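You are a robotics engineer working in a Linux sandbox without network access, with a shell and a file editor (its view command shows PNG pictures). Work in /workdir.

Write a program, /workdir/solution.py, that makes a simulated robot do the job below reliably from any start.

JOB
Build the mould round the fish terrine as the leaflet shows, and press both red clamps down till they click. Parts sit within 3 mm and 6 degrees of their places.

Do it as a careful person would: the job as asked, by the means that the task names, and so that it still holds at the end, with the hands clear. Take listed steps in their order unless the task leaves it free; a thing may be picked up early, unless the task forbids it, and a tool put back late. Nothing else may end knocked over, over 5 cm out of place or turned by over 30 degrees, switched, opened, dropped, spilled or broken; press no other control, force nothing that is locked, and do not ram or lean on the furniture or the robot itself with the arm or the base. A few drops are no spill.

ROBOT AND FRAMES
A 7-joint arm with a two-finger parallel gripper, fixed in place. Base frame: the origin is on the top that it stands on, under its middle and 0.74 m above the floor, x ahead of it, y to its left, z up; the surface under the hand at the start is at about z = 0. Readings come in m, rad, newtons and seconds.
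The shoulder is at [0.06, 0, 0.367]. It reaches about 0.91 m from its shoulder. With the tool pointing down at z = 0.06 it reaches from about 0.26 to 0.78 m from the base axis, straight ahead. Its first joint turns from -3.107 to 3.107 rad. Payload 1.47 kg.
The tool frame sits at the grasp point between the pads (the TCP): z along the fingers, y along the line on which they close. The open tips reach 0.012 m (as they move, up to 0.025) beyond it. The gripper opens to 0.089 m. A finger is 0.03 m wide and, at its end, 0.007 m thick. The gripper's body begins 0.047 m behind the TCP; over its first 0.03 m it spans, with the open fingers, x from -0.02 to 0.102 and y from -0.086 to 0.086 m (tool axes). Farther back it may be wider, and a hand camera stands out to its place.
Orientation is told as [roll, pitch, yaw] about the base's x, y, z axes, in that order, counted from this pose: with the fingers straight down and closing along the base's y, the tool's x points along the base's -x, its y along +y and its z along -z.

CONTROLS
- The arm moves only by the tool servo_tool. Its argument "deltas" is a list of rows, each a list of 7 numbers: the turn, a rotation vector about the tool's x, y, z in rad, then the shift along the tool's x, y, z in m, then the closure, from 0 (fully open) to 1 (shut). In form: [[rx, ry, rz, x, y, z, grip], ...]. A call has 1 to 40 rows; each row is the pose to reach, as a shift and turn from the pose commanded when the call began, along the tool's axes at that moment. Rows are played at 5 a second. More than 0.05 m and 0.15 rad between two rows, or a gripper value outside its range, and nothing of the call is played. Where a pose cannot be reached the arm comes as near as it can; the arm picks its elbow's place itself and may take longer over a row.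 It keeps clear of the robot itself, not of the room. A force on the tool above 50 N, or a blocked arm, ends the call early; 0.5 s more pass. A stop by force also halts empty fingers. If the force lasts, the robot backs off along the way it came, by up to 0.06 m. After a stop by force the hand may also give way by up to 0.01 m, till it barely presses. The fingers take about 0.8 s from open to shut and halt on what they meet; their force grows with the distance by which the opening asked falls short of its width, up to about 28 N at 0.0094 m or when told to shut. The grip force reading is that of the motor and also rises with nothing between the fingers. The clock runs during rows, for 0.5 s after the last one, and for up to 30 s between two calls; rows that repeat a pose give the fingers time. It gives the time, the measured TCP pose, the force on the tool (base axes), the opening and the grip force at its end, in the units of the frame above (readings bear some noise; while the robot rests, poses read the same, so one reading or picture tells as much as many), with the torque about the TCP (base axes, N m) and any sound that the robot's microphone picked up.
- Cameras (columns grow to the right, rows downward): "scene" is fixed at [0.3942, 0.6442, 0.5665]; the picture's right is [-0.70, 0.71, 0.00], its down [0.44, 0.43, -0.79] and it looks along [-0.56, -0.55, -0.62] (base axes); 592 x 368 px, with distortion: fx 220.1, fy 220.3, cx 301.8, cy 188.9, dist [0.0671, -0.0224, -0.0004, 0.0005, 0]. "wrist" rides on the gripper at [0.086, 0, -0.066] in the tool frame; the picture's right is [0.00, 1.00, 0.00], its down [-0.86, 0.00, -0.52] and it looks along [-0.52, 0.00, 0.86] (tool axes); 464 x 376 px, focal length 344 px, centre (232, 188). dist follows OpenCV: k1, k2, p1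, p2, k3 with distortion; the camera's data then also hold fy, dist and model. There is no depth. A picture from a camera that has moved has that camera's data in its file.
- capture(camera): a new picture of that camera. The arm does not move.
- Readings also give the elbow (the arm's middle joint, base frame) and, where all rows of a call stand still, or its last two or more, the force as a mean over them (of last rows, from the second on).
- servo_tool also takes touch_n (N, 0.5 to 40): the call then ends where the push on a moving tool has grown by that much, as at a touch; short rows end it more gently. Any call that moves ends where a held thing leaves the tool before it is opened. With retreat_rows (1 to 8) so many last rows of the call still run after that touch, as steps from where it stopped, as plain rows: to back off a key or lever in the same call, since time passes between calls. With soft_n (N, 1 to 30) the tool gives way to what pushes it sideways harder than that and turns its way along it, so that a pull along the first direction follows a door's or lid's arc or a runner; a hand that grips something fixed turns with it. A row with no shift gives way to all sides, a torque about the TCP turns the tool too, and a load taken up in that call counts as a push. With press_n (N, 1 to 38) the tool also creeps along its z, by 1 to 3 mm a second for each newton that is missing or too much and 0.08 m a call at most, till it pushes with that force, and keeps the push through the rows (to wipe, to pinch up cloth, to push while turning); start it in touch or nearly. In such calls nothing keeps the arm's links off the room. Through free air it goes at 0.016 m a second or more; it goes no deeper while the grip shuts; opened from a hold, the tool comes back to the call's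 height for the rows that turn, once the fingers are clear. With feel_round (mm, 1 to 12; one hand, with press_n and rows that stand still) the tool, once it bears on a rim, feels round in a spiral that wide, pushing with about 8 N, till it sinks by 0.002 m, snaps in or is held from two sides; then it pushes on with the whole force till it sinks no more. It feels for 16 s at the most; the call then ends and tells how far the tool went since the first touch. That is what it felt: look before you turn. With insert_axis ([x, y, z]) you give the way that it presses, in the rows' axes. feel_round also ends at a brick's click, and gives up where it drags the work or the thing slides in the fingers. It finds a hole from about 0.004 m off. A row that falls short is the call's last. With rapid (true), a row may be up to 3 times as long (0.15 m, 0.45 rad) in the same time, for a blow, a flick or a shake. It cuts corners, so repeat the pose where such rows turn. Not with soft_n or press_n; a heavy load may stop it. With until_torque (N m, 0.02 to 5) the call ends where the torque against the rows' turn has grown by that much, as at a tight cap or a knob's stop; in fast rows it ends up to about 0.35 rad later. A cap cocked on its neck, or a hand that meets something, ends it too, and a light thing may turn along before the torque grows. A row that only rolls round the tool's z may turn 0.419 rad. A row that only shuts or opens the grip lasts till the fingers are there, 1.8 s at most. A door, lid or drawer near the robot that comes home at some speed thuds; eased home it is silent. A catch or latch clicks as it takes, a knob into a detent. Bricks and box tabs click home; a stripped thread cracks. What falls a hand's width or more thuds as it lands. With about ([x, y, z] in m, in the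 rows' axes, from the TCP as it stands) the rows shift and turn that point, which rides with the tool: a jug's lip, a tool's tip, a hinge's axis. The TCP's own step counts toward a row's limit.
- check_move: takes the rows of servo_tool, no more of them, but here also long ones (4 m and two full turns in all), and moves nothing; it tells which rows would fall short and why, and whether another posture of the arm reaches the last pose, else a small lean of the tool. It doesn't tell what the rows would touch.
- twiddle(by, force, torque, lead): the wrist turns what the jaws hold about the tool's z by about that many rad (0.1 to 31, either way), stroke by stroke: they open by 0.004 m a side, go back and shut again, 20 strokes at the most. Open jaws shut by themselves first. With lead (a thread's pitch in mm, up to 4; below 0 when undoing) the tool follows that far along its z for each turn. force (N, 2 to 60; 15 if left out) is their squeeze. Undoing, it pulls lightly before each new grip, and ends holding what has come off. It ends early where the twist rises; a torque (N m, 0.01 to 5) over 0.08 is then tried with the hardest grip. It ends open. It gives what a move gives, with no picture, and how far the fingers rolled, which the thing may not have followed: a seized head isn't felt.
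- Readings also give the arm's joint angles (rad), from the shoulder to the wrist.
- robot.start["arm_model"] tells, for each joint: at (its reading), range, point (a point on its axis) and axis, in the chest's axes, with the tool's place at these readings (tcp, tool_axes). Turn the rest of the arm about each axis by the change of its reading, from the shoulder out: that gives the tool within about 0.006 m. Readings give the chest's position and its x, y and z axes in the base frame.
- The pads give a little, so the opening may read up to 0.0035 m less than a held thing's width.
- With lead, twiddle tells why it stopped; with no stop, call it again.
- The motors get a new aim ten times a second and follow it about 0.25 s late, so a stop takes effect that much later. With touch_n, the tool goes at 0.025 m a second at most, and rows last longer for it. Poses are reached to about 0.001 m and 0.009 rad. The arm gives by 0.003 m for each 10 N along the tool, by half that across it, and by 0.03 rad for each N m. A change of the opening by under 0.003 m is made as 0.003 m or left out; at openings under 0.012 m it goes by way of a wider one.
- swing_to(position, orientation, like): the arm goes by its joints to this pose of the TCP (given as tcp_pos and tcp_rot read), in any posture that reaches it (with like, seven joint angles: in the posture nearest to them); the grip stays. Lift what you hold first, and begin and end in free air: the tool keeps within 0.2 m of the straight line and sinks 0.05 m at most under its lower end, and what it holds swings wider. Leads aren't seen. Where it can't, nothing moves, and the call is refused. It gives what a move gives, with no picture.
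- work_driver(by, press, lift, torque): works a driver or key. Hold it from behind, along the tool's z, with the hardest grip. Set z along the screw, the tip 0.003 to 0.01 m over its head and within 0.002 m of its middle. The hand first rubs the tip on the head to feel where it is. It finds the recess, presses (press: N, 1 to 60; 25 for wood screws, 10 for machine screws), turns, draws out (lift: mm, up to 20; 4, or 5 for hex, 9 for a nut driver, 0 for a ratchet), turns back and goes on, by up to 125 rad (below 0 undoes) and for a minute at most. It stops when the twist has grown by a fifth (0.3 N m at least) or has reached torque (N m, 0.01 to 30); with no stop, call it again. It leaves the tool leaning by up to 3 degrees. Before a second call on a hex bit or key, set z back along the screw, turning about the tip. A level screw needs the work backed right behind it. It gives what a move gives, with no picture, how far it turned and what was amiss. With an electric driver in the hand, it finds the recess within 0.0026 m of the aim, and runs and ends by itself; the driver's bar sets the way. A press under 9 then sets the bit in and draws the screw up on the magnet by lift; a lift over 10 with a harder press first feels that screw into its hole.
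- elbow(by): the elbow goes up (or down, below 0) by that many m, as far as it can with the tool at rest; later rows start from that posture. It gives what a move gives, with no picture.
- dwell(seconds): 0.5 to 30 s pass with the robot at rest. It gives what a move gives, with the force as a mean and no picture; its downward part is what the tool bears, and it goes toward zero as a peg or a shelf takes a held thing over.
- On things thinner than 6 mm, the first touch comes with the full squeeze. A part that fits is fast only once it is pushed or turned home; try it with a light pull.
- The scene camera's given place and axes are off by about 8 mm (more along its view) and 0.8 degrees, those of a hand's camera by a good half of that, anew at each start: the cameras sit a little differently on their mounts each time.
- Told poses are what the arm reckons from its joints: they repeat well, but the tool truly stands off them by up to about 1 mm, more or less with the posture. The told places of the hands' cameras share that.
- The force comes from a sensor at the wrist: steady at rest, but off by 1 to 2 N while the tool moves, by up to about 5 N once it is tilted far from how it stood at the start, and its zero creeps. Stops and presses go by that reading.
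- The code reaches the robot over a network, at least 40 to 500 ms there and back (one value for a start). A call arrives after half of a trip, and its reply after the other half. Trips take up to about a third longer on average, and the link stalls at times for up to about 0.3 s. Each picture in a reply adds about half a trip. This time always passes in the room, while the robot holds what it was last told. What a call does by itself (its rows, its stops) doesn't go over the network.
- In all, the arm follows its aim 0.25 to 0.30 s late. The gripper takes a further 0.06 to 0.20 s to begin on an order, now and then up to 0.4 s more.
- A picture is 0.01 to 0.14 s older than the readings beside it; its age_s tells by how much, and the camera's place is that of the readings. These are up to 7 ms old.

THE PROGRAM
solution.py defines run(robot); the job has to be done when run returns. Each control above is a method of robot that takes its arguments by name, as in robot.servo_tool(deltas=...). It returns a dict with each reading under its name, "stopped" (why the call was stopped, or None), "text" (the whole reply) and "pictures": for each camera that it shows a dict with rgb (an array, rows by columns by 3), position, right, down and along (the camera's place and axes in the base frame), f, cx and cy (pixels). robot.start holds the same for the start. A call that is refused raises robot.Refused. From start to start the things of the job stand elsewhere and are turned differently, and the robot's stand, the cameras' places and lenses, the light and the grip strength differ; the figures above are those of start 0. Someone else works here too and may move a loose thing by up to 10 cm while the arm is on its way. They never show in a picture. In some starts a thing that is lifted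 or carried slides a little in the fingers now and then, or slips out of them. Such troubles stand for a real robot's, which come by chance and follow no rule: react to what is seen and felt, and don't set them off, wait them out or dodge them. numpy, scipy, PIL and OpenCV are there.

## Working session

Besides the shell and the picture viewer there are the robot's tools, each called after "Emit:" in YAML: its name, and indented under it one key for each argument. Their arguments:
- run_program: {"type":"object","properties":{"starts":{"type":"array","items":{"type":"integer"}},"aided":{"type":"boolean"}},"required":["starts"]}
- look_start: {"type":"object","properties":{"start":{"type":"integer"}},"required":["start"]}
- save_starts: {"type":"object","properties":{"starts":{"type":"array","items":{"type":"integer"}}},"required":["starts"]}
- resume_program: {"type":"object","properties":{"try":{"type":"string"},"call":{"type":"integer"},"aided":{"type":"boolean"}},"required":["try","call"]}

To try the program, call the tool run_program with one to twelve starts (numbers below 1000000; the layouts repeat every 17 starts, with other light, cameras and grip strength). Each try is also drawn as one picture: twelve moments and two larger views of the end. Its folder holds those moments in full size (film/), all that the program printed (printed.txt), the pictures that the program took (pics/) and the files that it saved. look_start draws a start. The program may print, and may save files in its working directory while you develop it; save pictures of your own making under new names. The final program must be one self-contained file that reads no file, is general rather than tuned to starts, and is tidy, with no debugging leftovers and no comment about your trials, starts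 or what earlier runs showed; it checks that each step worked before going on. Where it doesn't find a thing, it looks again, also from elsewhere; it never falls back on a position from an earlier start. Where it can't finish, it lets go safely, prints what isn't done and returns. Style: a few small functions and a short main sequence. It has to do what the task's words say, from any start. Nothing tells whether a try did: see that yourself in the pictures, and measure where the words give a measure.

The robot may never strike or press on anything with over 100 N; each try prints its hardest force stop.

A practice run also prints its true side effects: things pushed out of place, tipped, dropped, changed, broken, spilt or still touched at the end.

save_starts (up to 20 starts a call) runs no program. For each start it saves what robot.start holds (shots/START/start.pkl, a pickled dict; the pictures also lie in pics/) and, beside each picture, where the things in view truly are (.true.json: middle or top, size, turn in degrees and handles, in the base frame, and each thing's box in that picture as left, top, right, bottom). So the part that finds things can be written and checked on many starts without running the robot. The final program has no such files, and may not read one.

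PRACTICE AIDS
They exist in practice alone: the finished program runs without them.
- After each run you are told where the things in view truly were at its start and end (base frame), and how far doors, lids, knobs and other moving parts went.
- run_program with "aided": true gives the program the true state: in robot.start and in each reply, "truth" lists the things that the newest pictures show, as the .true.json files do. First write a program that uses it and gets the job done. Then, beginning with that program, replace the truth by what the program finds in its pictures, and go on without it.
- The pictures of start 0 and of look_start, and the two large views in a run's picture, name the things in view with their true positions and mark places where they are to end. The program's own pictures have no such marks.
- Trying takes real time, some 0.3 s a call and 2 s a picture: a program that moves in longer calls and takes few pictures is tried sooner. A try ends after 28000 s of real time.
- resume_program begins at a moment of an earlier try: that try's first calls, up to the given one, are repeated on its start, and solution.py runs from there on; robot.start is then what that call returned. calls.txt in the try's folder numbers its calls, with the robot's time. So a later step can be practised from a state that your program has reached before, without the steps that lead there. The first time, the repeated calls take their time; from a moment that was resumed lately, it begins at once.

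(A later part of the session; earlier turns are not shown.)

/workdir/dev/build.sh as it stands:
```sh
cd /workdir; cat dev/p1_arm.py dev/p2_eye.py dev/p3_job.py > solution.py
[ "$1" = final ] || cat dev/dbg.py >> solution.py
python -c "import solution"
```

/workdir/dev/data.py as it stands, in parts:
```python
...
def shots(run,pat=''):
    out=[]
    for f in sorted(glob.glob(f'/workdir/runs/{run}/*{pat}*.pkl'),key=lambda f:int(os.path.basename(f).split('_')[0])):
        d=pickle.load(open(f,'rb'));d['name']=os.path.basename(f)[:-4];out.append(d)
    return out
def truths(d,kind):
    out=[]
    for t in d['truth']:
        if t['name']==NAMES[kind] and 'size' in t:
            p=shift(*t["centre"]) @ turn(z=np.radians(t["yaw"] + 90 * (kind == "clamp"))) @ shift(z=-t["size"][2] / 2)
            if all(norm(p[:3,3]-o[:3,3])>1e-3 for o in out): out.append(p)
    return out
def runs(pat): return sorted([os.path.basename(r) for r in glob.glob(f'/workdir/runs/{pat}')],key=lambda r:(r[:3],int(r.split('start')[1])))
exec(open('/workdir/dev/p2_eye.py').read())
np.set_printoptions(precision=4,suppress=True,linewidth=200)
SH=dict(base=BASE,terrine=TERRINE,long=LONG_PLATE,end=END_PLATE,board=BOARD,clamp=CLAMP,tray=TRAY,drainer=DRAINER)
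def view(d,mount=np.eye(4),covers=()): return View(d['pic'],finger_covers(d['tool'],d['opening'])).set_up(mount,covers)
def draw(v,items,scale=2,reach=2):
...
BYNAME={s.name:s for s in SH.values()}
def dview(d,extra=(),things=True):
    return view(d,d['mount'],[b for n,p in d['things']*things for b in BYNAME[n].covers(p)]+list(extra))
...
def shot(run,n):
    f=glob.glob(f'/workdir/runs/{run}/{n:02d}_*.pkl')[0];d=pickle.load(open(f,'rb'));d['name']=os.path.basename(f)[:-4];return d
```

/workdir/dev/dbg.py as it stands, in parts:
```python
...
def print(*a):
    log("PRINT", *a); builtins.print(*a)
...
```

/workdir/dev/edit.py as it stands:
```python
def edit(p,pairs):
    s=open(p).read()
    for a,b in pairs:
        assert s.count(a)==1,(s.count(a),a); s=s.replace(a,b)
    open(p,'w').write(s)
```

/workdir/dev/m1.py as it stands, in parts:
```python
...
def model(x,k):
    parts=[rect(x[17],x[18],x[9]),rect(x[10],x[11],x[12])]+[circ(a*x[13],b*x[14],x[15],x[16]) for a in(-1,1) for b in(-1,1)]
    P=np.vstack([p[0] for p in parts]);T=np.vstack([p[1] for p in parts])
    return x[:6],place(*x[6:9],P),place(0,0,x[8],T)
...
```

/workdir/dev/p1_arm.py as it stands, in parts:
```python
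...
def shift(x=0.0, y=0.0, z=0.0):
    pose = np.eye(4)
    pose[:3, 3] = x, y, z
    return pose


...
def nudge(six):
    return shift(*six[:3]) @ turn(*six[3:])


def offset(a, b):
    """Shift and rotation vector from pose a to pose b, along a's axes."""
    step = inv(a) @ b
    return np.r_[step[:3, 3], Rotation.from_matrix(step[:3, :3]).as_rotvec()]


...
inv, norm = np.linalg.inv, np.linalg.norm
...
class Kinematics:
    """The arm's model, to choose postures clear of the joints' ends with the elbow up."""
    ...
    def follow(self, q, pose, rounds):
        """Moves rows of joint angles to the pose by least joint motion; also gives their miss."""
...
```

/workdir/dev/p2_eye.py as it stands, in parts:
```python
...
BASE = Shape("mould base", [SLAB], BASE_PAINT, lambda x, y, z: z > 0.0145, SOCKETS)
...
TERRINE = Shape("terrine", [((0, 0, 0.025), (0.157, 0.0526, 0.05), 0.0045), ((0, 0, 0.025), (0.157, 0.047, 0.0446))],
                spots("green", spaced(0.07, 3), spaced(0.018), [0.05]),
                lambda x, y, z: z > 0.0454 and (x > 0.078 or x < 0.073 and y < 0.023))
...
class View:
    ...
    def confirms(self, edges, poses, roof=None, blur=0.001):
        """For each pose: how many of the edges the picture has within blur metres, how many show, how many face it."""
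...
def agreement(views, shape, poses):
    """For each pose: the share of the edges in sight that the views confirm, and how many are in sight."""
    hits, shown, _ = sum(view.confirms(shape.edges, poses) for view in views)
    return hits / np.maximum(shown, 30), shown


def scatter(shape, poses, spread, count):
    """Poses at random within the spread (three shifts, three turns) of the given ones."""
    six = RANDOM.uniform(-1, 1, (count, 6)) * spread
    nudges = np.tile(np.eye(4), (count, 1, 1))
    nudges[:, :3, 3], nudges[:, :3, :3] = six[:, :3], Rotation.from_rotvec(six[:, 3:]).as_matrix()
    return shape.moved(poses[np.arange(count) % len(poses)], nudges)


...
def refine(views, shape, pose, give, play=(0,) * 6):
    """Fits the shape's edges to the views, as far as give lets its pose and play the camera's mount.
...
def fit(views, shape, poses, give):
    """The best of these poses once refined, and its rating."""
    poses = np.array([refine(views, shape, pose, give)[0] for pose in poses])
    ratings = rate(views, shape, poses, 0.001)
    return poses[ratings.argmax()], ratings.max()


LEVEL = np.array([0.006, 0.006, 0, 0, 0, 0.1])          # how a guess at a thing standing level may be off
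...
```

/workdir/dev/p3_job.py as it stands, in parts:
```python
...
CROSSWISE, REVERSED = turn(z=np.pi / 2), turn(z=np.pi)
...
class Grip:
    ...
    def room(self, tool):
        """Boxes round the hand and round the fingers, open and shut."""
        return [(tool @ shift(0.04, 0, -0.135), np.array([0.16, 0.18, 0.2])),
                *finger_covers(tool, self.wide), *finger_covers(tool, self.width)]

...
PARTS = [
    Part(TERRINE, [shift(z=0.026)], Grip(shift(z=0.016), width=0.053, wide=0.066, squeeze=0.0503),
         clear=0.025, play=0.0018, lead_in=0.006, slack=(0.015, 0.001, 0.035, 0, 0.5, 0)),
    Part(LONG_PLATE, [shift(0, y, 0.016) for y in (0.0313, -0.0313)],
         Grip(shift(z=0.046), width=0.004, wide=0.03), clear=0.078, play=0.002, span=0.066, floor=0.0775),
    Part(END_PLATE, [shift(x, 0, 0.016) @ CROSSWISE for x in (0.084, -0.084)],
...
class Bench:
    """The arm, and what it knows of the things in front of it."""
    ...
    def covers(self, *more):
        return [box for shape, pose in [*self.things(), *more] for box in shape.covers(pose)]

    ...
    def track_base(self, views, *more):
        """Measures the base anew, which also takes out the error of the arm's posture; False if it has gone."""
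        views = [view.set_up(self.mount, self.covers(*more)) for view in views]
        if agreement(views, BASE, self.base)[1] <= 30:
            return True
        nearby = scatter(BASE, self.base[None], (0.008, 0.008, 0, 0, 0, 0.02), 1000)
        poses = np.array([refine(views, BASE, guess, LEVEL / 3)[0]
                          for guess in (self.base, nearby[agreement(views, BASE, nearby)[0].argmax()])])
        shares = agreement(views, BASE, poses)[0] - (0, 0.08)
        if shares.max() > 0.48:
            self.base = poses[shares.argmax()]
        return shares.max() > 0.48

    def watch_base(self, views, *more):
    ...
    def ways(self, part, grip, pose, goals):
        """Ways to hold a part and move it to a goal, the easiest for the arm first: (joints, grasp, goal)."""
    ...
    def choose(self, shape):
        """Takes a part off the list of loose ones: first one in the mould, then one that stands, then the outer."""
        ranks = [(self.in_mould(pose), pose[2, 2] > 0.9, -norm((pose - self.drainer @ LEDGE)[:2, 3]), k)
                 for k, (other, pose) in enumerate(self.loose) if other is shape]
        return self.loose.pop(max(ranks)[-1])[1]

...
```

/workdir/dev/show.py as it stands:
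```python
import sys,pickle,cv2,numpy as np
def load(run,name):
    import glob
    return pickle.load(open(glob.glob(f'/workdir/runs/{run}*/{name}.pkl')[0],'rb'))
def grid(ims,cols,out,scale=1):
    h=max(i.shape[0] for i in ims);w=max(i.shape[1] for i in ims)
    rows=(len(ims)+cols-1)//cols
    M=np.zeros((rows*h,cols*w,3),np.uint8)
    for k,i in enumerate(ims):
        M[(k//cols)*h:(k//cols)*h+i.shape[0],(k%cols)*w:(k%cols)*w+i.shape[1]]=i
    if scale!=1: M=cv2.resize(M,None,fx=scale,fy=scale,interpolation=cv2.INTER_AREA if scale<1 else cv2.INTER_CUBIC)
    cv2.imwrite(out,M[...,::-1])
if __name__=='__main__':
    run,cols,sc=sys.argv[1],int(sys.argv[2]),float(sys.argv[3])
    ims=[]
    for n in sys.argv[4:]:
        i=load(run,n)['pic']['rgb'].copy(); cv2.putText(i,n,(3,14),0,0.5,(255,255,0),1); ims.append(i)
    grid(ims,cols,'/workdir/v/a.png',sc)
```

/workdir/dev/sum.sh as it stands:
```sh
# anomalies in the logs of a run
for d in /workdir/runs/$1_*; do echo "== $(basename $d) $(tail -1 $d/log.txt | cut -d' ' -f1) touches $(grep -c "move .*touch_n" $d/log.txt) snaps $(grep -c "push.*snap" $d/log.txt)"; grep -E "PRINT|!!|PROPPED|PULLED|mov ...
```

```bash
cd /workdir && cat > dev/t_flip.py <<'E'
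import sys; sys.path.insert(0,'/workdir/dev')
from data import *
exec(open('/workdir/dev/p3_job.py').read())
from multiprocessing import Pool
import types
PEN=float(sys.argv[1])
_strain=Kinematics.strain
def job(r):
    n=int(r.split('start')[1])
    start=pickle.load(open(f'/workdir/shots/{n%17}/start.pkl','rb'))
    fs=sorted(glob.glob(f'/workdir/runs/{r}/*terrine_find.pkl'),key=lambda f:int(os.path.basename(f).split('_')[0]))
    d=pickle.load(open(fs[0],'rb'))
    B=Bench.__new__(Bench); B.arm=types.SimpleNamespace(model=Kinematics(start),joints=np.array(start['joint angles']))
    B.base=d['base']; B.built=[]; B.snags=[]; B.loose=[(BYNAME[n],p) for n,p in d['things']]
    T={}
    for s in shots(r,'survey'):
        for k in ('terrine','tray','drainer'):
            t=truths(s,k)
            if t: T.setdefault(k,t[0])
    B.tray,B.drainer=T['tray'],T['drainer']; B.loose.append((TERRINE,T['terrine']))
    out=[]
    for part in PARTS:
        for seat in part.seats:
            pose=B.choose(part.shape); res=[]
            for pen in (0,PEN):
                Kinematics.strain=lambda self,q:_strain(self,q)+pen*(abs(q[:,4])>1.7)
                rec=[]
                def plan(self,path,near,_p=Kinematics.plan): 
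                    r=_p(self,path,near); rec.append((r[0],r[1],path)); return r
                keep=Kinematics.plan; Kinematics.plan=plan
                w=B.ways(part,part.grip,pose,[B.base@seat,B.base@seat@REVERSED]); Kinematics.plan=keep
                q,c,path=[x for x in rec if x[0] is w[0][0]][0]
                q=q[None]; Q=[q[0]]
                for a,b in zip(path,path[1:]):
                    for k in (.25,.5,.75,1): q=B.arm.model.follow(q,a@nudge(k*offset(a,b)),5)[0]; Q.append(q[0])
                Q=np.array(Q); room=np.minimum(Q-B.arm.model.range[:,0],B.arm.model.range[:,1]-Q).min(0)
                res.append(f"c {c:5.1f} lean {np.degrees(np.arccos(w[0][1][2,2]*-1))*np.sign(w[0][1][2,0]):4.0f} q5 {Q[12,4]:4.1f}>{Q[-1,4]:4.1f} q6 {Q[-1,5]:4.1f} room j{room.argmin()+1} {room.min():.2f} j7 {room[6]:.2f}")
                if abs(Q[:,4]).max()<1.7: break
            if len(res)>1: out.append(f"{n%17:2d} {part.shape.name[:8]:8s} "+' | '.join(res))
            B.built.append((part.shape,seat))
    return out
if __name__=='__main__':
    rs={int(r.split('start')[1])%17:r for r in runs('041_*')+runs('044_*')}
    for o in Pool(2).imap(job,[rs[k] for k in sorted(rs)]):
        for l in o: print(l,flush=True)
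E
OMP_NUM_THREADS=1 timeout 570 python dev/t_flip.py 3
```

```text
 0 terrine  c   2.4 lean   17 q5 -2.6>-1.2 q6 -0.6 room j4 0.30 j7 1.61 | c   4.1 lean   -9 q5  0.1> 1.4 q6 -0.0 room j4 0.05 j7 1.14
 0 pressing c   2.3 lean    9 q5  2.6> 2.6 q6 -0.7 room j5 0.23 j7 1.76 | c   2.3 lean   -0 q5  0.0> 0.3 q6  0.3 room j4 0.18 j7 2.30
 0 clamp    c   2.2 lean   -0 q5  2.7> 3.8 q6 -0.5 room j5 -0.70 j7 0.76 | c   1.3 lean  -17 q5  0.3> 0.3 q6  0.6 room j4 0.36 j7 1.85
 1 pressing c   3.2 lean   -0 q5 -2.4>-2.5 q6 -0.7 room j5 0.42 j7 1.99 | c   1.8 lean   -0 q5  0.0>-0.2 q6  0.4 room j4 0.36 j7 2.35
 2 pressing c   2.8 lean   -0 q5  2.5> 2.4 q6 -0.8 room j5 0.27 j7 1.12 | c   1.9 lean   -0 q5  0.0>-0.3 q6  0.5 room j4 0.35 j7 1.56
 3 terrine  c   2.5 lean   17 q5  2.7> 1.8 q6 -1.1 room j5 0.23 j7 2.27 | c   5.0 lean  -17 q5 -0.3>-0.7 q6  0.5 room j4 0.03 j7 2.00
 4 terrine  c   3.6 lean    9 q5 -2.5>-4.0 q6 -0.7 room j5 -0.90 j7 1.12 | c   6.6 lean    9 q5 -2.5>-4.0 q6 -0.7 room j5 -0.90 j7 1.12
 4 pressing c   3.4 lean   -0 q5 -2.8>-2.6 q6 -0.6 room j5 0.16 j7 1.97 | c   1.8 lean   -9 q5  0.0>-0.1 q6  0.6 room j4 0.15 j7 2.57
 5 end plat c   2.6 lean    9 q5  2.4> 3.7 q6 -0.4 room j5 -0.64 j7 1.68 | c   3.7 lean   -9 q5 -0.1>-0.4 q6  0.3 room j4 0.09 j7 2.34
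 5 pressing c   2.6 lean    9 q5  2.7> 2.1 q6 -0.8 room j5 0.16 j7 2.36 | c   2.5 lean   -0 q5  0.2> 0.4 q6  0.4 room j4 0.19 j7 1.62
 5 clamp    c   2.2 lean  -17 q5 -2.7>-2.2 q6 -0.4 room j5 0.20 j7 0.32 | c   2.7 lean  -17 q5 -0.6>-0.3 q6  0.6 room j4 0.25 j7 1.67
 6 terrine  c   3.8 lean   17 q5  2.7> 2.3 q6  0.1 room j4 0.11 j7 0.56 | c   5.3 lean  -17 q5  0.6>-0.4 q6  0.7 room j4 0.02 j7 2.22
 6 pressing c   2.8 lean    9 q5  2.7> 2.0 q6 -1.0 room j5 0.14 j7 2.31 | c   2.6 lean   -0 q5  0.1>-0.0 q6  0.3 room j4 0.17 j7 1.49
 7 terrine  c   2.4 lean   17 q5  2.6> 1.5 q6 -0.6 room j5 0.25 j7 1.59 | c   2.8 lean   17 q5  0.6>-0.3 q6  0.7 room j7 0.12 j7 0.12
 7 pressing c   3.0 lean   -0 q5 -2.5>-2.6 q6 -0.7 room j5 0.38 j7 1.48 | c   2.3 lean   -0 q5  0.0>-0.2 q6  0.4 room j4 0.31 j7 2.02
 8 terrine  c   2.4 lean   17 q5  2.7> 2.3 q6 -1.2 room j5 0.21 j7 2.28 | c   3.2 lean  -17 q5 -0.5>-0.3 q6  0.7 room j4 0.05 j7 2.21
 8 pressing c   2.5 lean    9 q5 -2.5>-2.2 q6 -1.1 room j5 0.38 j7 2.18 | c   2.4 lean   -0 q5 -0.0>-0.2 q6  0.5 room j4 0.18 j7 2.09
10 pressing c   3.4 lean   -0 q5 -2.5>-2.5 q6 -0.8 room j5 0.39 j7 2.06 | c   2.3 lean   -0 q5  0.0>-0.3 q6  0.5 room j4 0.23 j7 2.32
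11 pressing c   3.6 lean   -0 q5 -2.4>-2.5 q6 -1.0 room j5 0.44 j7 1.84 | c   1.9 lean   -0 q5  0.1>-0.4 q6  0.6 room j4 0.35 j7 2.43
12 pressing c   2.3 lean   -0 q5 -2.6>-2.7 q6 -0.8 room j5 0.23 j7 1.77 | c   1.9 lean   -0 q5  0.0>-0.2 q6  0.5 room j4 0.35 j7 2.25
13 terrine  c   2.6 lean   17 q5 -2.8>-2.6 q6 -0.7 room j5 0.23 j7 1.94 | c   5.6 lean   17 q5 -2.8>-2.6 q6 -0.7 room j5 0.23 j7 1.94
13 pressing c   2.7 lean   -0 q5 -2.6>-2.6 q6 -0.6 room j5 0.18 j7 1.74 | c   2.3 lean   -0 q5  0.0> 0.0 q6  0.3 room j4 0.16 j7 2.43
14 pressing c   2.7 lean   -0 q5 -2.6>-2.7 q6 -0.8 room j5 0.28 j7 1.59 | c   4.4 lean   -0 q5 -0.3> 0.4 q6  0.5 room j7 -0.25 j7 -0.25
15 terrine  c   2.1 lean   17 q5 -2.7>-2.5 q6 -0.6 room j5 0.30 j7 2.38 | c   2.4 lean  -17 q5  0.4> 0.3 q6  0.4 room j4 0.12 j7 2.24
15 pressing c   2.8 lean   -0 q5 -2.7>-2.7 q6 -0.4 room j5 -0.28 j7 1.61 | c   5.8 lean   -0 q5 -2.7>-2.7 q6 -0.4 room j5 -0.28 j7 1.61
15 clamp    c   3.2 lean   -9 q5 -2.9>-2.7 q6 -0.3 room j5 0.06 j7 0.36 | c   3.6 lean  -17 q5 -0.7>-0.2 q6  0.6 room j4 0.21 j7 1.68
```

```bash
cd /workdir && cat > dev/t_weak.py <<'E'
import sys; sys.path.insert(0,'/workdir/dev')
from data import *
exec(open('/workdir/dev/p3_job.py').read())
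ims=[]
for n,kind in ((27,'terrine'),(28,'terrine'),(110,'clamp'),(111,'clamp'),(132,'clamp'),(133,'clamp')):
    d=shot('046_start66',n); t=truths(d,kind); T=truths(d,'base')
    held=min(t,key=lambda p:norm(p[:2,3]-d['tool'][:2,3])+abs(p[2,3]-d['tool'][2,3]+.06))
    part=[p for p in PARTS if p.shape is SH[kind]][0]
    held,_=fit([view(d,d['mount'])],part.shape,[held],np.array([.004,.004,.002,0,0.02,0.01]))
    v=dview(d,SH[kind].covers(held)); base=d['base']
    nearby = scatter(BASE, base[None], (0.008, 0.008, 0, 0, 0, 0.02), 1000)
    poses = np.array([refine([v], BASE, g, LEVEL / 3)[0] for g in (base, nearby[agreement([v], BASE, nearby)[0].argmax()])])
    h,s,_=v.confirms(BASE.edges,poses)
    print(n,agreement([v],BASE,base),h/s,s,[(1e3*(p-T[0])[:2,3]).round(1) for p in [base,*poses]] if T else '', 'held',(1e3*(held-min(t,key=lambda p:norm(p[:3,3]-held[:3,3])))[:2,3]).round(1))
    ims.append(draw(v,[(BASE,poses[(h/s).argmax()])],scale=1))
grid(ims,3,'/workdir/v/a.png',1)
E
OMP_NUM_THREADS=1 python dev/t_weak.py
```

```text
27 (np.float32(0.13094804), np.float32(48.0)) [0.4169 0.7836] [48. 49.] [array([ 0.1, -0.1]), array([-2. , -3.8]), array([-4.5, -1. ])] held [-1.5 -1.1]
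28 (np.float32(0.1626078), np.float32(36.0)) [0.4314 0.4881] [35. 35.] [array([-4.5, -1. ]), array([-3.4, -0.5]), array([-1.3, -0.1])] held [-0.8 -0.3]
110 (np.float32(0.11495208), np.float32(18.0)) [0.9785 0.9785] [15. 15.] [array([-4.6,  4.1]), array([-4.3,  1.8]), array([-4.3,  1.7])] held [0.8 0.3]
111 (np.float32(0.07085269), np.float32(25.0)) [0.6858 0.7298] [20. 20.] [array([-4.6,  4.1]), array([-4.2,  1.5]), array([-5.,  1.])] held [-0.7  0.7]
132 (np.float32(0.18965892), np.float32(20.0)) [0.2519 0.8748] [20. 16.] [array([0.6, 0.5]), array([0.6, 0.8]), array([-4. ,  1.7])] held [-2.8  0.4]
133 (np.float32(0.3345486), np.float32(27.0)) [0.4153 0.8163] [28. 29.] [array([0.6, 0.5]), array([0.4, 1.2]), array([-4. ,  0.8])] held [-2.1  0.4]
```

View /workdir/v/a.png

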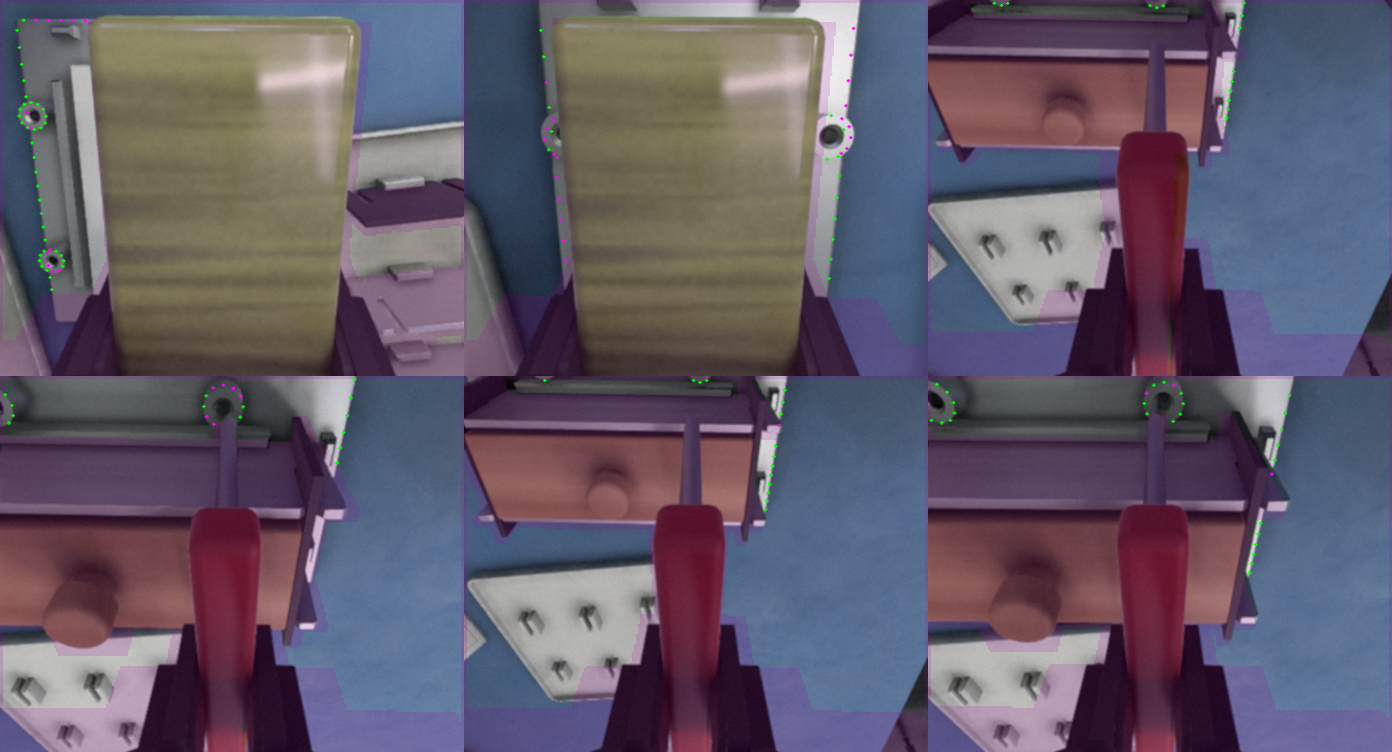

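```bash
cd /workdir && cat > dev/t_weak2.py <<'E'
import sys; sys.path.insert(0,'/workdir/dev')
from data import *
exec(open('/workdir/dev/p3_job.py').read())
from multiprocessing import Pool
def job(r):
    rng=np.random.default_rng(1); out=[]
    for d in shots(r,'put'):
        kind=d['name'].split('_')[1]
        if not(d['opening']<0.06 and d['tool'][2,3]<0.26): continue
        t=truths(d,kind); T=truths(d,'base')
        if not t: continue
        held=min(t,key=lambda p:norm(p[:2,3]-d['tool'][:2,3])+abs(p[2,3]-d['tool'][2,3]+.06))
        v=dview(d,SH[kind].covers(held)); 
        for k in range(3):
            a,dist=rng.uniform(0,6.28),[0,0.004,rng.uniform(0.02,0.1)][k]
            base=shift(dist*np.cos(a),dist*np.sin(a))@d['base']
            n0=agreement([v],BASE,base)[1]
            nearby = scatter(BASE, base[None], (0.008, 0.008, 0, 0, 0, 0.02), 1000)
            poses = np.array([refine([v], BASE, g, LEVEL / 3)[0] for g in (base, nearby[agreement([v], BASE, nearby)[0].argmax()])])
            h,s,_=v.confirms(BASE.edges,poses)
            out.append((r,d['name'],kind,k,n0,h,s,[offset(d['base'],p)[[0,1,5]]*1e3 for p in poses]))
    return out
if __name__=='__main__':
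    R=[x for o in Pool(2).map(job,runs('041_*')+runs('044_*')+runs('046_*')) for x in o]
    pickle.dump(R,open('/workdir/dev/weak.pkl','wb'))
E
OMP_NUM_THREADS=1 timeout 570 python dev/t_weak2.py; cat > dev/t_weak3.py <<'E'
import pickle,numpy as np
R=pickle.load(open('/workdir/dev/weak.pkl','rb'))
for kind in ('terrine','long','end','board','clamp'):
  for lo,hi in ((0,10),(10,18),(18,24),(24,31),(31,40),(40,999)):
    line=''
    for k in range(3):
        A=[x for x in R if x[2]==kind and x[3]==k and lo<=x[4]<hi]
        if not A: line+=' '*62; continue
        sh=np.array([(x[5]/np.maximum(x[6],20)-(0,.08)) for x in A]); b=sh.argmax(1); s=sh.max(1)
        e=np.array([np.hypot(*x[7][j][:2]) for x,j in zip(A,b)])
        line+=f" | n {len(A):3d} share {np.percentile(s,(0,10,50,90,100)).round(2)} "+(f"e {np.percentile(e[s>.48],(50,90,100)).round(1)}" if (s>.48).any() and k<2 else '')
    if line.strip(): print(kind,lo,line)
E
python dev/t_weak3.py
```

```text
terrine 0  | n  27 share [0.   0.05 0.17 0.26 0.3 ]  | n  28 share [0.   0.01 0.14 0.27 0.61] e [0.1 0.1 0.1] | n  40 share [0.   0.   0.   0.09 0.22] 
terrine 10  | n  11 share [0.38 0.46 0.59 0.77 0.81] e [0.4 0.8 0.8] | n  10 share [0.17 0.32 0.56 0.77 0.81] e [0.7 0.8 0.8] | n  11 share [0.   0.   0.01 0.14 0.33] 
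terrine 18  | n   9 share [0.64 0.7  0.84 0.9  0.93] e [0.4 0.6 0.7] | n  10 share [0.37 0.49 0.72 0.83 0.94] e [0.5 0.8 1. ] | n  12 share [0.   0.   0.16 0.53 0.58] 
terrine 24  | n   4 share [0.8  0.82 0.88 0.94 0.95] e [0.5 0.6 0.6] | n   5 share [0.32 0.34 0.66 0.82 0.82] e [1.2 4.  4.7] | n  13 share [0.   0.01 0.17 0.45 0.47] 
terrine 31  | n  11 share [0.38 0.42 0.74 0.81 0.83] e [0.3 2.2 4.8] | n  10 share [0.64 0.65 0.73 0.84 0.85] e [0.3 0.4 0.5] | n   4 share [0.07 0.08 0.21 0.44 0.49] 
terrine 40  | n  23 share [0.61 0.65 0.81 0.89 0.91] e [0.6 5.3 5.8] | n  22 share [0.64 0.69 0.79 0.88 0.9 ] e [0.6 5.2 5.7] | n   5 share [0.08 0.13 0.24 0.3  0.3 ] 
long 0                                                                                                                              | n   2 share [0. 0. 0. 0. 0.] 
long 10                                                                                                                              | n  12 share [0.   0.   0.01 0.06 0.12] 
long 18                                                                                                                              | n   4 share [0.   0.   0.01 0.06 0.08] 
long 24                                                                                                                              | n  11 share [0.   0.   0.03 0.51 0.64] 
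long 31                                                                | n   1 share [0.65 0.65 0.65 0.65 0.65] e [0.8 0.8 0.8] | n  30 share [0.   0.   0.03 0.12 0.5 ] 
long 40  | n 127 share [0.68 0.73 0.79 0.84 0.9 ] e [0.2 0.5 1.3] | n 126 share [0.61 0.68 0.76 0.83 0.89] e [0.2 0.5 1.4] | n  68 share [0.   0.   0.05 0.34 0.68] 
end 0                                                                                                                              | n  16 share [0.   0.   0.04 0.18 0.3 ] 
end 10  | n  10 share [0.44 0.49 0.53 0.67 0.68] e [0.4 2.3 2.3] | n  10 share [0.44 0.44 0.53 0.58 0.66] e [3.6 5.4 7.3] | n  12 share [0.   0.   0.11 0.43 0.45] 
end 18                                                                                                                              | n  19 share [0.   0.03 0.24 0.4  0.42] 
end 24                                                                                                                              | n  17 share [0.   0.   0.01 0.35 0.42] 
end 31                                                                                                                              | n  10 share [0.01 0.02 0.21 0.28 0.33] 
end 40  | n 113 share [0.68 0.85 0.91 0.94 0.97] e [0.3 0.7 1.1] | n 113 share [0.67 0.8  0.9  0.94 0.98] e [0.3 0.7 3.3] | n  49 share [0.   0.01 0.12 0.25 0.38] 
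board 0                                                                                                                              | n  33 share [0.   0.   0.   0.58 0.62] 
board 10                                                                                                                              | n  10 share [0.   0.   0.07 0.34 0.49] 
board 18                                                                | n   1 share [0.84 0.84 0.84 0.84 0.84] e [1.7 1.7 1.7] | n   6 share [0.01 0.03 0.14 0.42 0.64] 
board 24  | n   2 share [0.87 0.87 0.89 0.91 0.91] e [1.6 1.6 1.6] | n   1 share [0.8 0.8 0.8 0.8 0.8] e [1.6 1.6 1.6] | n   5 share [0.   0.15 0.39 0.5  0.52] 
board 31                                                                                                                              | n   6 share [0.32 0.35 0.4  0.53 0.6 ] 
board 40  | n  69 share [0.71 0.75 0.88 0.94 0.97] e [0.3 4.3 5.4] | n  69 share [0.71 0.74 0.81 0.92 0.98] e [0.3 4.2 5.3] | n  11 share [0.   0.01 0.21 0.44 0.48] 
clamp 0  | n   1 share [0.33 0.33 0.33 0.33 0.33]  | n   2 share [0.33 0.35 0.44 0.52 0.54] e [0.2 0.2 0.2] | n  45 share [0.   0.   0.01 0.34 0.56] 
clamp 10  | n   8 share [0.55 0.55 0.67 0.79 0.8 ] e [0.7 3.5 4.4] | n   6 share [0.57 0.57 0.74 0.83 0.85] e [1.8 4.2 4.5] | n  29 share [0.   0.   0.37 0.66 0.82] 
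clamp 18  | n  12 share [0.48 0.5  0.75 0.84 0.9 ] e [3.1 4.4 5. ] | n  18 share [0.54 0.59 0.71 0.82 0.85] e [3.2 4.8 5. ] | n  11 share [0.   0.02 0.08 0.56 0.59] 
clamp 24  | n  30 share [0.54 0.65 0.73 0.92 0.96] e [4.  4.7 5. ] | n  18 share [0.54 0.64 0.74 0.84 0.88] e [3.9 4.7 5. ] | n  21 share [0.   0.   0.38 0.47 0.51] 
clamp 31  | n   1 share [0.86 0.86 0.86 0.86 0.86] e [0.5 0.5 0.5] | n  15 share [0.71 0.74 0.8  0.86 0.89] e [0.3 4.1 4.7] | n   7 share [0.   0.02 0.14 0.21 0.24] 
clamp 40  | n 102 share [0.72 0.83 0.89 0.93 0.96] e [0.3 0.7 1.4] | n  95 share [0.66 0.76 0.86 0.93 0.96] e [0.3 0.8 5. ] | n  41 share [0.   0.   0.13 0.32 0.39] 
```

```bash
cd /workdir && cp dev/p3_job.py dev/p3_046.py && cp dev/p2_eye.py dev/p2_046.py && PYTHONPATH=dev python - <<'E'
from edit import edit
edit('dev/p3_job.py',[('''        if agreement(views, BASE, self.base)[1] <= 30:
            return True
        nearby = scatter(BASE, self.base[None], (0.008, 0.008, 0, 0, 0, 0.02), 1000)
        poses = np.array([refine(views, BASE, guess, LEVEL / 3)[0]
                          for guess in (self.base, nearby[agreement(views, BASE, nearby)[0].argmax()])])
        shares = agreement(views, BASE, poses)[0] - (0, 0.08)
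        if shares.max() > 0.48:
            self.base = poses[shares.argmax()]
        return shares.max() > 0.48
''','''        in_sight = agreement(views, BASE, self.base)[1]
        if in_sight > 12:
            nearby = scatter(BASE, self.base[None], (0.008, 0.008, 0, 0, 0, 0.02), 1000)
            merits = agreement(views, BASE, nearby)[0] - 15 * norm((nearby - self.base)[:, :2, 3], axis=1)
            poses = np.array([refine(views, BASE, pose, LEVEL / 3)[0] for pose in (self.base, nearby[merits.argmax()])])
            shares = agreement(views, BASE, poses)[0] - (0, 0.08)
            if shares.max() > 0.48:
                self.base = poses[shares.argmax()]
                return True
        return in_sight <= 40
''')])
edit('dev/p2_eye.py',[('np.maximum(shown, 30)','np.maximum(shown, 20)')])
E
sed -i "s/Pool(6)/Pool(2)/; s/runs('041_\*')+runs('044_\*')/runs('041_*')+runs('044_*')+runs('046_*')/" dev/t_base2.py; OMP_NUM_THREADS=1 timeout 570 python dev/t_base2.py | cut -c1-2500
```

```text
put board 0 71 alarm 0 blind 0 tracked 71 [0.3 4.3 5.4] 0.08
put board 1 71 alarm 0 blind 0 tracked 71 [0.  0.1 0.5] 0.09
put board 2 71 alarm 7 blind 59 tracked 5 [42.5 49.8 54.5] 0.08
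put clamp 0 154 alarm 0 blind 3 tracked 151 [0.4 4.3 5. ] 0.09
put clamp 1 154 alarm 0 blind 5 tracked 149 [0.  0.1 5.2] 0.08
put clamp 2 154 alarm 36 blind 106 tracked 12 [35.9 37.6 46.6] 0.09
put end 0 123 alarm 0 blind 6 tracked 117 [0.3 0.7 2.3] 0.09
put end 1 123 alarm 0 blind 7 tracked 116 [0.  0.1 7.7] 0.09
put end 2 123 alarm 48 blind 75 tracked 0  0.09
put long 0 127 alarm 0 blind 0 tracked 127 [0.2 0.5 1.3] 0.09
put long 1 127 alarm 0 blind 0 tracked 127 [0.  0.1 0.5] 0.08
put long 2 127 alarm 64 blind 59 tracked 4 [100. 100. 100.] 0.09
put terrine 0 85 alarm 0 blind 35 tracked 50 [0.5 4.8 5.8] 0.17
put terrine 1 85 alarm 0 blind 37 tracked 48 [0.  0.3 0.9] 0.09
put terrine 2 85 alarm 5 blind 75 tracked 5 [58.7 64.1 67.4] 0.08
round 0 30 alarm 0 blind 0 tracked 30 [0.1 0.2 0.2] 0.42
round 1 30 alarm 0 blind 0 tracked 30 [0.1 0.1 0.1] 0.39
round 2 30 alarm 30 blind 0 tracked 0  0.49
[('041_start55', '48_terrine_put', np.float64(3.0)), ('044_start66', '27_terrine_put', np.float64(5.1)), ('044_start66', '43_terrine_put', np.float64(5.8)), ('044_start66', '59_terrine_put', np.float64(5.3)), ('044_start66', '60_terrine_put', np.float64(4.8)), ('044_start66', '116_end_put', np.float64(2.3)), ('044_start66', '129_board_put', np.float64(4.5)), ('044_start66', '145_board_put', np.float64(5.4)), ('044_start66', '161_board_put', np.float64(5.3)), ('044_start66', '162_board_put', np.float64(4.3)), ('044_start66', '163_board_put', np.float64(4.4)), ('044_start66', '164_board_put', np.float64(4.3)), ('044_start66', '165_board_put', np.float64(4.2)), ('044_start66', '166_board_put', np.float64(4.6)), ('044_start66', '179_clamp_put', np.float64(4.2)), ('044_start66', '180_clamp_put', np.float64(4.1)), ('044_start66', '181_clamp_put', np.float64(4.2)), ('044_start66', '182_clamp_put',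 np.float64(4.0)), ('044_start66', '183_clamp_put', np.float64(4.3)), ('044_start66', '184_clamp_put', np.float64(3.7)), ('044_start66', '185_clamp_put', np.float64(4.4)), ('044_start66', '201_clamp_put', np.float64(4.0)), ('044_start66', '202_clamp_put', np.float64(4.7)), ('044_start66', '203_clamp_put', np.float64(4.8)), ('044_start66', '204_clamp_put', np.float64(5.0)), ('044_start81', '45_terrine_put', np.float64(2.2)), ('046_start66', '27_terrine_put', np.float64(4.7)), ('046_start66', '44_terrine_put', np.float64(5.2)), ('046_start66', '61_terrine_put', np.float64(5.6)), ('046_start66', '90_end_put', np.float64(2.2)), ('046_start66', '103_board_put', np.float64(4.6)), ('046_start66', '110_clamp_put', np.float64(2.4)), ('046_start66', '111_clamp_put', np.float64(2.6)), ('046_start66', '112_clamp_put', np.float64(3.3)), ('046_start66', '113_clamp_put', np.float64(2.2)), ('046_start66', '114_clamp_put', np.float64(3.3)), ('046_start66', '115_clamp_put', np.float64(3.1)), ('046_start66', '132_clamp_put', np.float64(4.8)), ('046_start66', '133_clamp_put', np.float64(4.6)), ('046_start66', '134_clamp_put', np.float64(4.7)), ('046_start66', '135_clamp_put', np.float64(4.6)), ('046_start66', '136_clamp_put', np.float64(4.7)), ('046_start66', '137_clamp_put', np.float64(4.4)), ('046_start66', '138_clamp_put', np.float64(5.0)), ('046_start66', '154_clamp_put', np.float64(4.9)), ('046_start66', '155_clamp_put', np.float64(4.6)), ('046_start66', '156_clamp_put', np.float64(4.7)), ('046_start66', '157_clamp_put', np.float64(4.7)), ('046_start66', '163_clamp_put', np.float64(3.2
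```

```bash
cd /workdir && sh dev/build.sh && awk 'length>120' dev/p1_arm.py dev/p2_eye.py dev/p3_job.py
```

```text
(no output)
```

Emit:
run_program:
  starts: [66,87,88,89]
  aided: true

```text
start 66: the program ran to its end; ended at 635 s after 340 calls; force stops 0; side effects: none; picture: runs/047_start66/film.png
truly, at the start (base frame, m): mould base middle [0.287, -0.016, 0.016], turned 126.0 degrees; long side plate middle [0.535, 0.087, 0.037], turned -136.0 degrees; end plate middle [0.528, 0.179, 0.037], turned -136.0 degrees; long side plate middle [0.585, 0.035, 0.037], turned -136.0 degrees; end plate middle [0.444, 0.098, 0.037], turned -136.0 degrees; fish terrine middle [0.13, -0.187, 0.029], turned -135.0 degrees; pressing board middle [0.184, -0.241, 0.022], turned -135.0 degrees; bridge clamp middle [0.227, -0.284, 0.051], turned -45.0 degrees; bridge clamp middle [0.264, -0.321, 0.051], turned -45.0 degrees; terrine mould leaflet middle [0.551, -0.251, 0.133], turned -134.0 degrees; terrine tray middle [0.192, -0.249, 0.009], turned -135.0 degrees; plate drainer middle [0.535, 0.087, 0.01], turned -136.0 degrees
truly, at the end (base frame, m): mould base middle [0.287, -0.016, 0.016], turned 126.0 degrees; long side plate middle [0.312, 0.002, 0.049], turned 126.0 degrees; end plate middle [0.237, 0.052, 0.049], turned -144.0 degrees; long side plate middle [0.262, -0.035, 0.049], turned 126.0 degrees; end plate middle [0.337, -0.084, 0.049], turned -144.0 degrees; pressing board middle [0.287, -0.016, 0.094], turned -54.0 degrees; bridge clamp middle [0.257, 0.024, 0.063], turned -54.0 degrees; bridge clamp middle [0.316, -0.056, 0.063], turned -54.0 degrees; terrine mould leaflet middle [0.551, -0.251, 0.133], turned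 -134.0 degrees; plate drainer middle [0.535, 0.087, 0.01], turned -136.0 degrees; terrine tray middle [0.192, -0.249, 0.009], turned -135.0 degrees

start 87: the program ran to its end; ended at 814 s after 412 calls; force stops 0; side effects: none; picture: runs/047_start87/film.png
truly, at the start (base frame, m): mould base middle [0.433, -0.172, 0.016], turned 174.0 degrees; long side plate middle [0.69, -0.293, 0.037], turned 180.0 degrees; end plate middle [0.748, -0.221, 0.037], turned 180.0 degrees; long side plate middle [0.69, -0.365, 0.037], turned 180.0 degrees; end plate middle [0.632, -0.221, 0.037], turned 180.0 degrees; fish terrine middle [0.156, -0.221, 0.029], turned -179.0 degrees; pressing board middle [0.157, -0.297, 0.022], turned -179.0 degrees; bridge clamp middle [0.158, -0.358, 0.051], turned -89.0 degrees; bridge clamp middle [0.159, -0.41, 0.051], turned -89.0 degrees; plate drainer middle [0.69, -0.293, 0.01], turned 180.0 degrees; terrine mould leaflet middle [0.477, -0.568, 0.133], turned 179.0 degrees
truly, at the end (base frame, m): mould base middle [0.433, -0.172, 0.016], turned 174.0 degrees; long side plate middle [0.43, -0.203, 0.049], turned 174.0 degrees; end plate middle [0.349, -0.163, 0.049], turned -96.0 degrees; long side plate middle [0.436, -0.141, 0.049], turned 174.0 degrees; end plate middle [0.516, -0.182, 0.049], turned -96.0 degrees; fish terrine middle [0.433, -0.172, 0.051], turned 174.0 degrees; pressing board middle [0.432, -0.172, 0.094], turned 174.0 degrees; bridge clamp middle [0.483, -0.178, 0.063], turned -6.0 degrees; bridge clamp middle [0.383, -0.167, 0.063], turned -6.0 degrees; terrine tray middle [0.157, -0.309, 0.009], turned -179.0 degrees; plate drainer middle [0.69, -0.292, 0.01], turned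 -180.0 degrees

start 88: the program ran to its end; ended at 772 s after 428 calls; force stops 0; side effects: none; picture: runs/047_start88/film.png
truly, at the start (base frame, m): mould base middle [0.213, 0.364, 0.016], turned 157.0 degrees; long side plate middle [0.259, 0.627, 0.037], turned -101.0 degrees; end plate middle [0.199, 0.697, 0.037], turned -101.0 degrees; long side plate middle [0.33, 0.613, 0.037], turned -101.0 degrees; end plate middle [0.178, 0.583, 0.037], turned -101.0 degrees; fish terrine middle [0.172, 0.107, 0.029], turned -89.0 degrees; pressing board middle [0.248, 0.108, 0.022], turned -89.0 degrees; bridge clamp middle [0.309, 0.109, 0.051], turned 1.0 degrees; bridge clamp middle [0.361, 0.109, 0.051], turned 1.0 degrees; terrine mould leaflet middle [0.527, 0.288, 0.133], turned -90.0 degrees; terrine tray middle [0.26, 0.108, 0.009], turned -89.0 degrees; plate drainer middle [0.259, 0.627, 0.01], turned -101.0 degrees
truly, at the end (base frame, m): mould base middle [0.213, 0.364, 0.016], turned 157.0 degrees; long side plate middle [0.225, 0.393, 0.049], turned -24.0 degrees; end plate middle [0.29, 0.33, 0.049], turned -114.0 degrees; long side plate middle [0.2, 0.336, 0.049], turned -24.0 degrees; end plate middle [0.136, 0.398, 0.049], turned -113.0 degrees; fish terrine middle [0.213, 0.364, 0.051], turned -24.0 degrees; pressing board middle [0.214, 0.365, 0.094], turned 157.0 degrees; bridge clamp middle [0.259, 0.344, 0.063], turned -23.0 degrees; bridge clamp middle [0.167, 0.384, 0.063], turned -23.0 degrees; terrine mould leaflet middle [0.532, 0.288, 0.133], turned -89.0 degrees; terrine tray middle [0.301, 0.106, 0.009], turned -90.0 degrees; plate drainer middle [0.259, 0.627, 0.01], turned -101.0 degrees
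the clamp slipped out; trying again

start 89: the program ran to its end; ended at 714 s after 366 calls; force stops 0; side effects: none; picture: runs/047_start89/film.png
truly, at the start (base frame, m): mould base middle [0.41, 0.077, 0.016], turned 119.0 degrees; long side plate middle [0.619, 0.218, 0.037], turned -134.0 degrees; end plate middle [0.607, 0.31, 0.037], turned -134.0 degrees; long side plate middle [0.67, 0.168, 0.037], turned -134.0 degrees; end plate middle [0.526, 0.226, 0.037], turned -134.0 degrees; fish terrine middle [0.194, -0.053, 0.029], turned -135.0 degrees; pressing board middle [0.248, -0.107, 0.022], turned -135.0 degrees; bridge clamp middle [0.292, -0.15, 0.051], turned -45.0 degrees; bridge clamp middle [0.328, -0.187, 0.051], turned -45.0 degrees; terrine tray middle [0.257, -0.115, 0.009], turned -135.0 degrees; terrine mould leaflet middle [0.658, -0.084, 0.133], turned -134.0 degrees
truly, at the end (base frame, m): mould base middle [0.41, 0.077, 0.016], turned 119.0 degrees; long side plate middle [0.438, 0.092, 0.049], turned -61.0 degrees; end plate middle [0.451, 0.003, 0.049], turned -151.0 degrees; long side plate middle [0.384, 0.061, 0.049], turned -61.0 degrees; end plate middle [0.369, 0.15, 0.049], turned -150.0 degrees; pressing board middle [0.411, 0.076, 0.094], turned -60.0 degrees; bridge clamp middle [0.435, 0.033, 0.063], turned -61.0 degrees; bridge clamp middle [0.386, 0.12, 0.063], turned -61.0 degrees; terrine mould leaflet middle [0.658, -0.084, 0.133], turned -134.0 degrees; terrine tray middle [0.268, -0.127, 0.009], turned -135.0 degrees; plate drainer middle [0.619, 0.218, 0.01], turned -134.0 degrees
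```

```bash
cd /workdir && sh dev/sum.sh 047 130 | grep -v "move False"; sh dev/build.sh final && cp solution.py dev/final_048.py && grep -n -i -E "truth|pickle|open\(|start [0-9]|trial|debug" solution.py; python -m pyflakes solution.py 2>&1 | head; wc -l solution.py
```

```text
== 047_start66 [91|631s] touches 18 snaps 1
== 047_start87 [120|812s] touches 18 snaps 2
== 047_start88 [112|770s] touches 20 snaps 2
[29|137s] PULLED [0.044  0.0003]
[74|541s] PRINT the clamp slipped out; trying again
== 047_start89 [97|712s] touches 19 snaps 2
[29|135s] PULLED [ 0.017  -0.0169]
python3.13: No module named pyflakes
1079 solution.py
```

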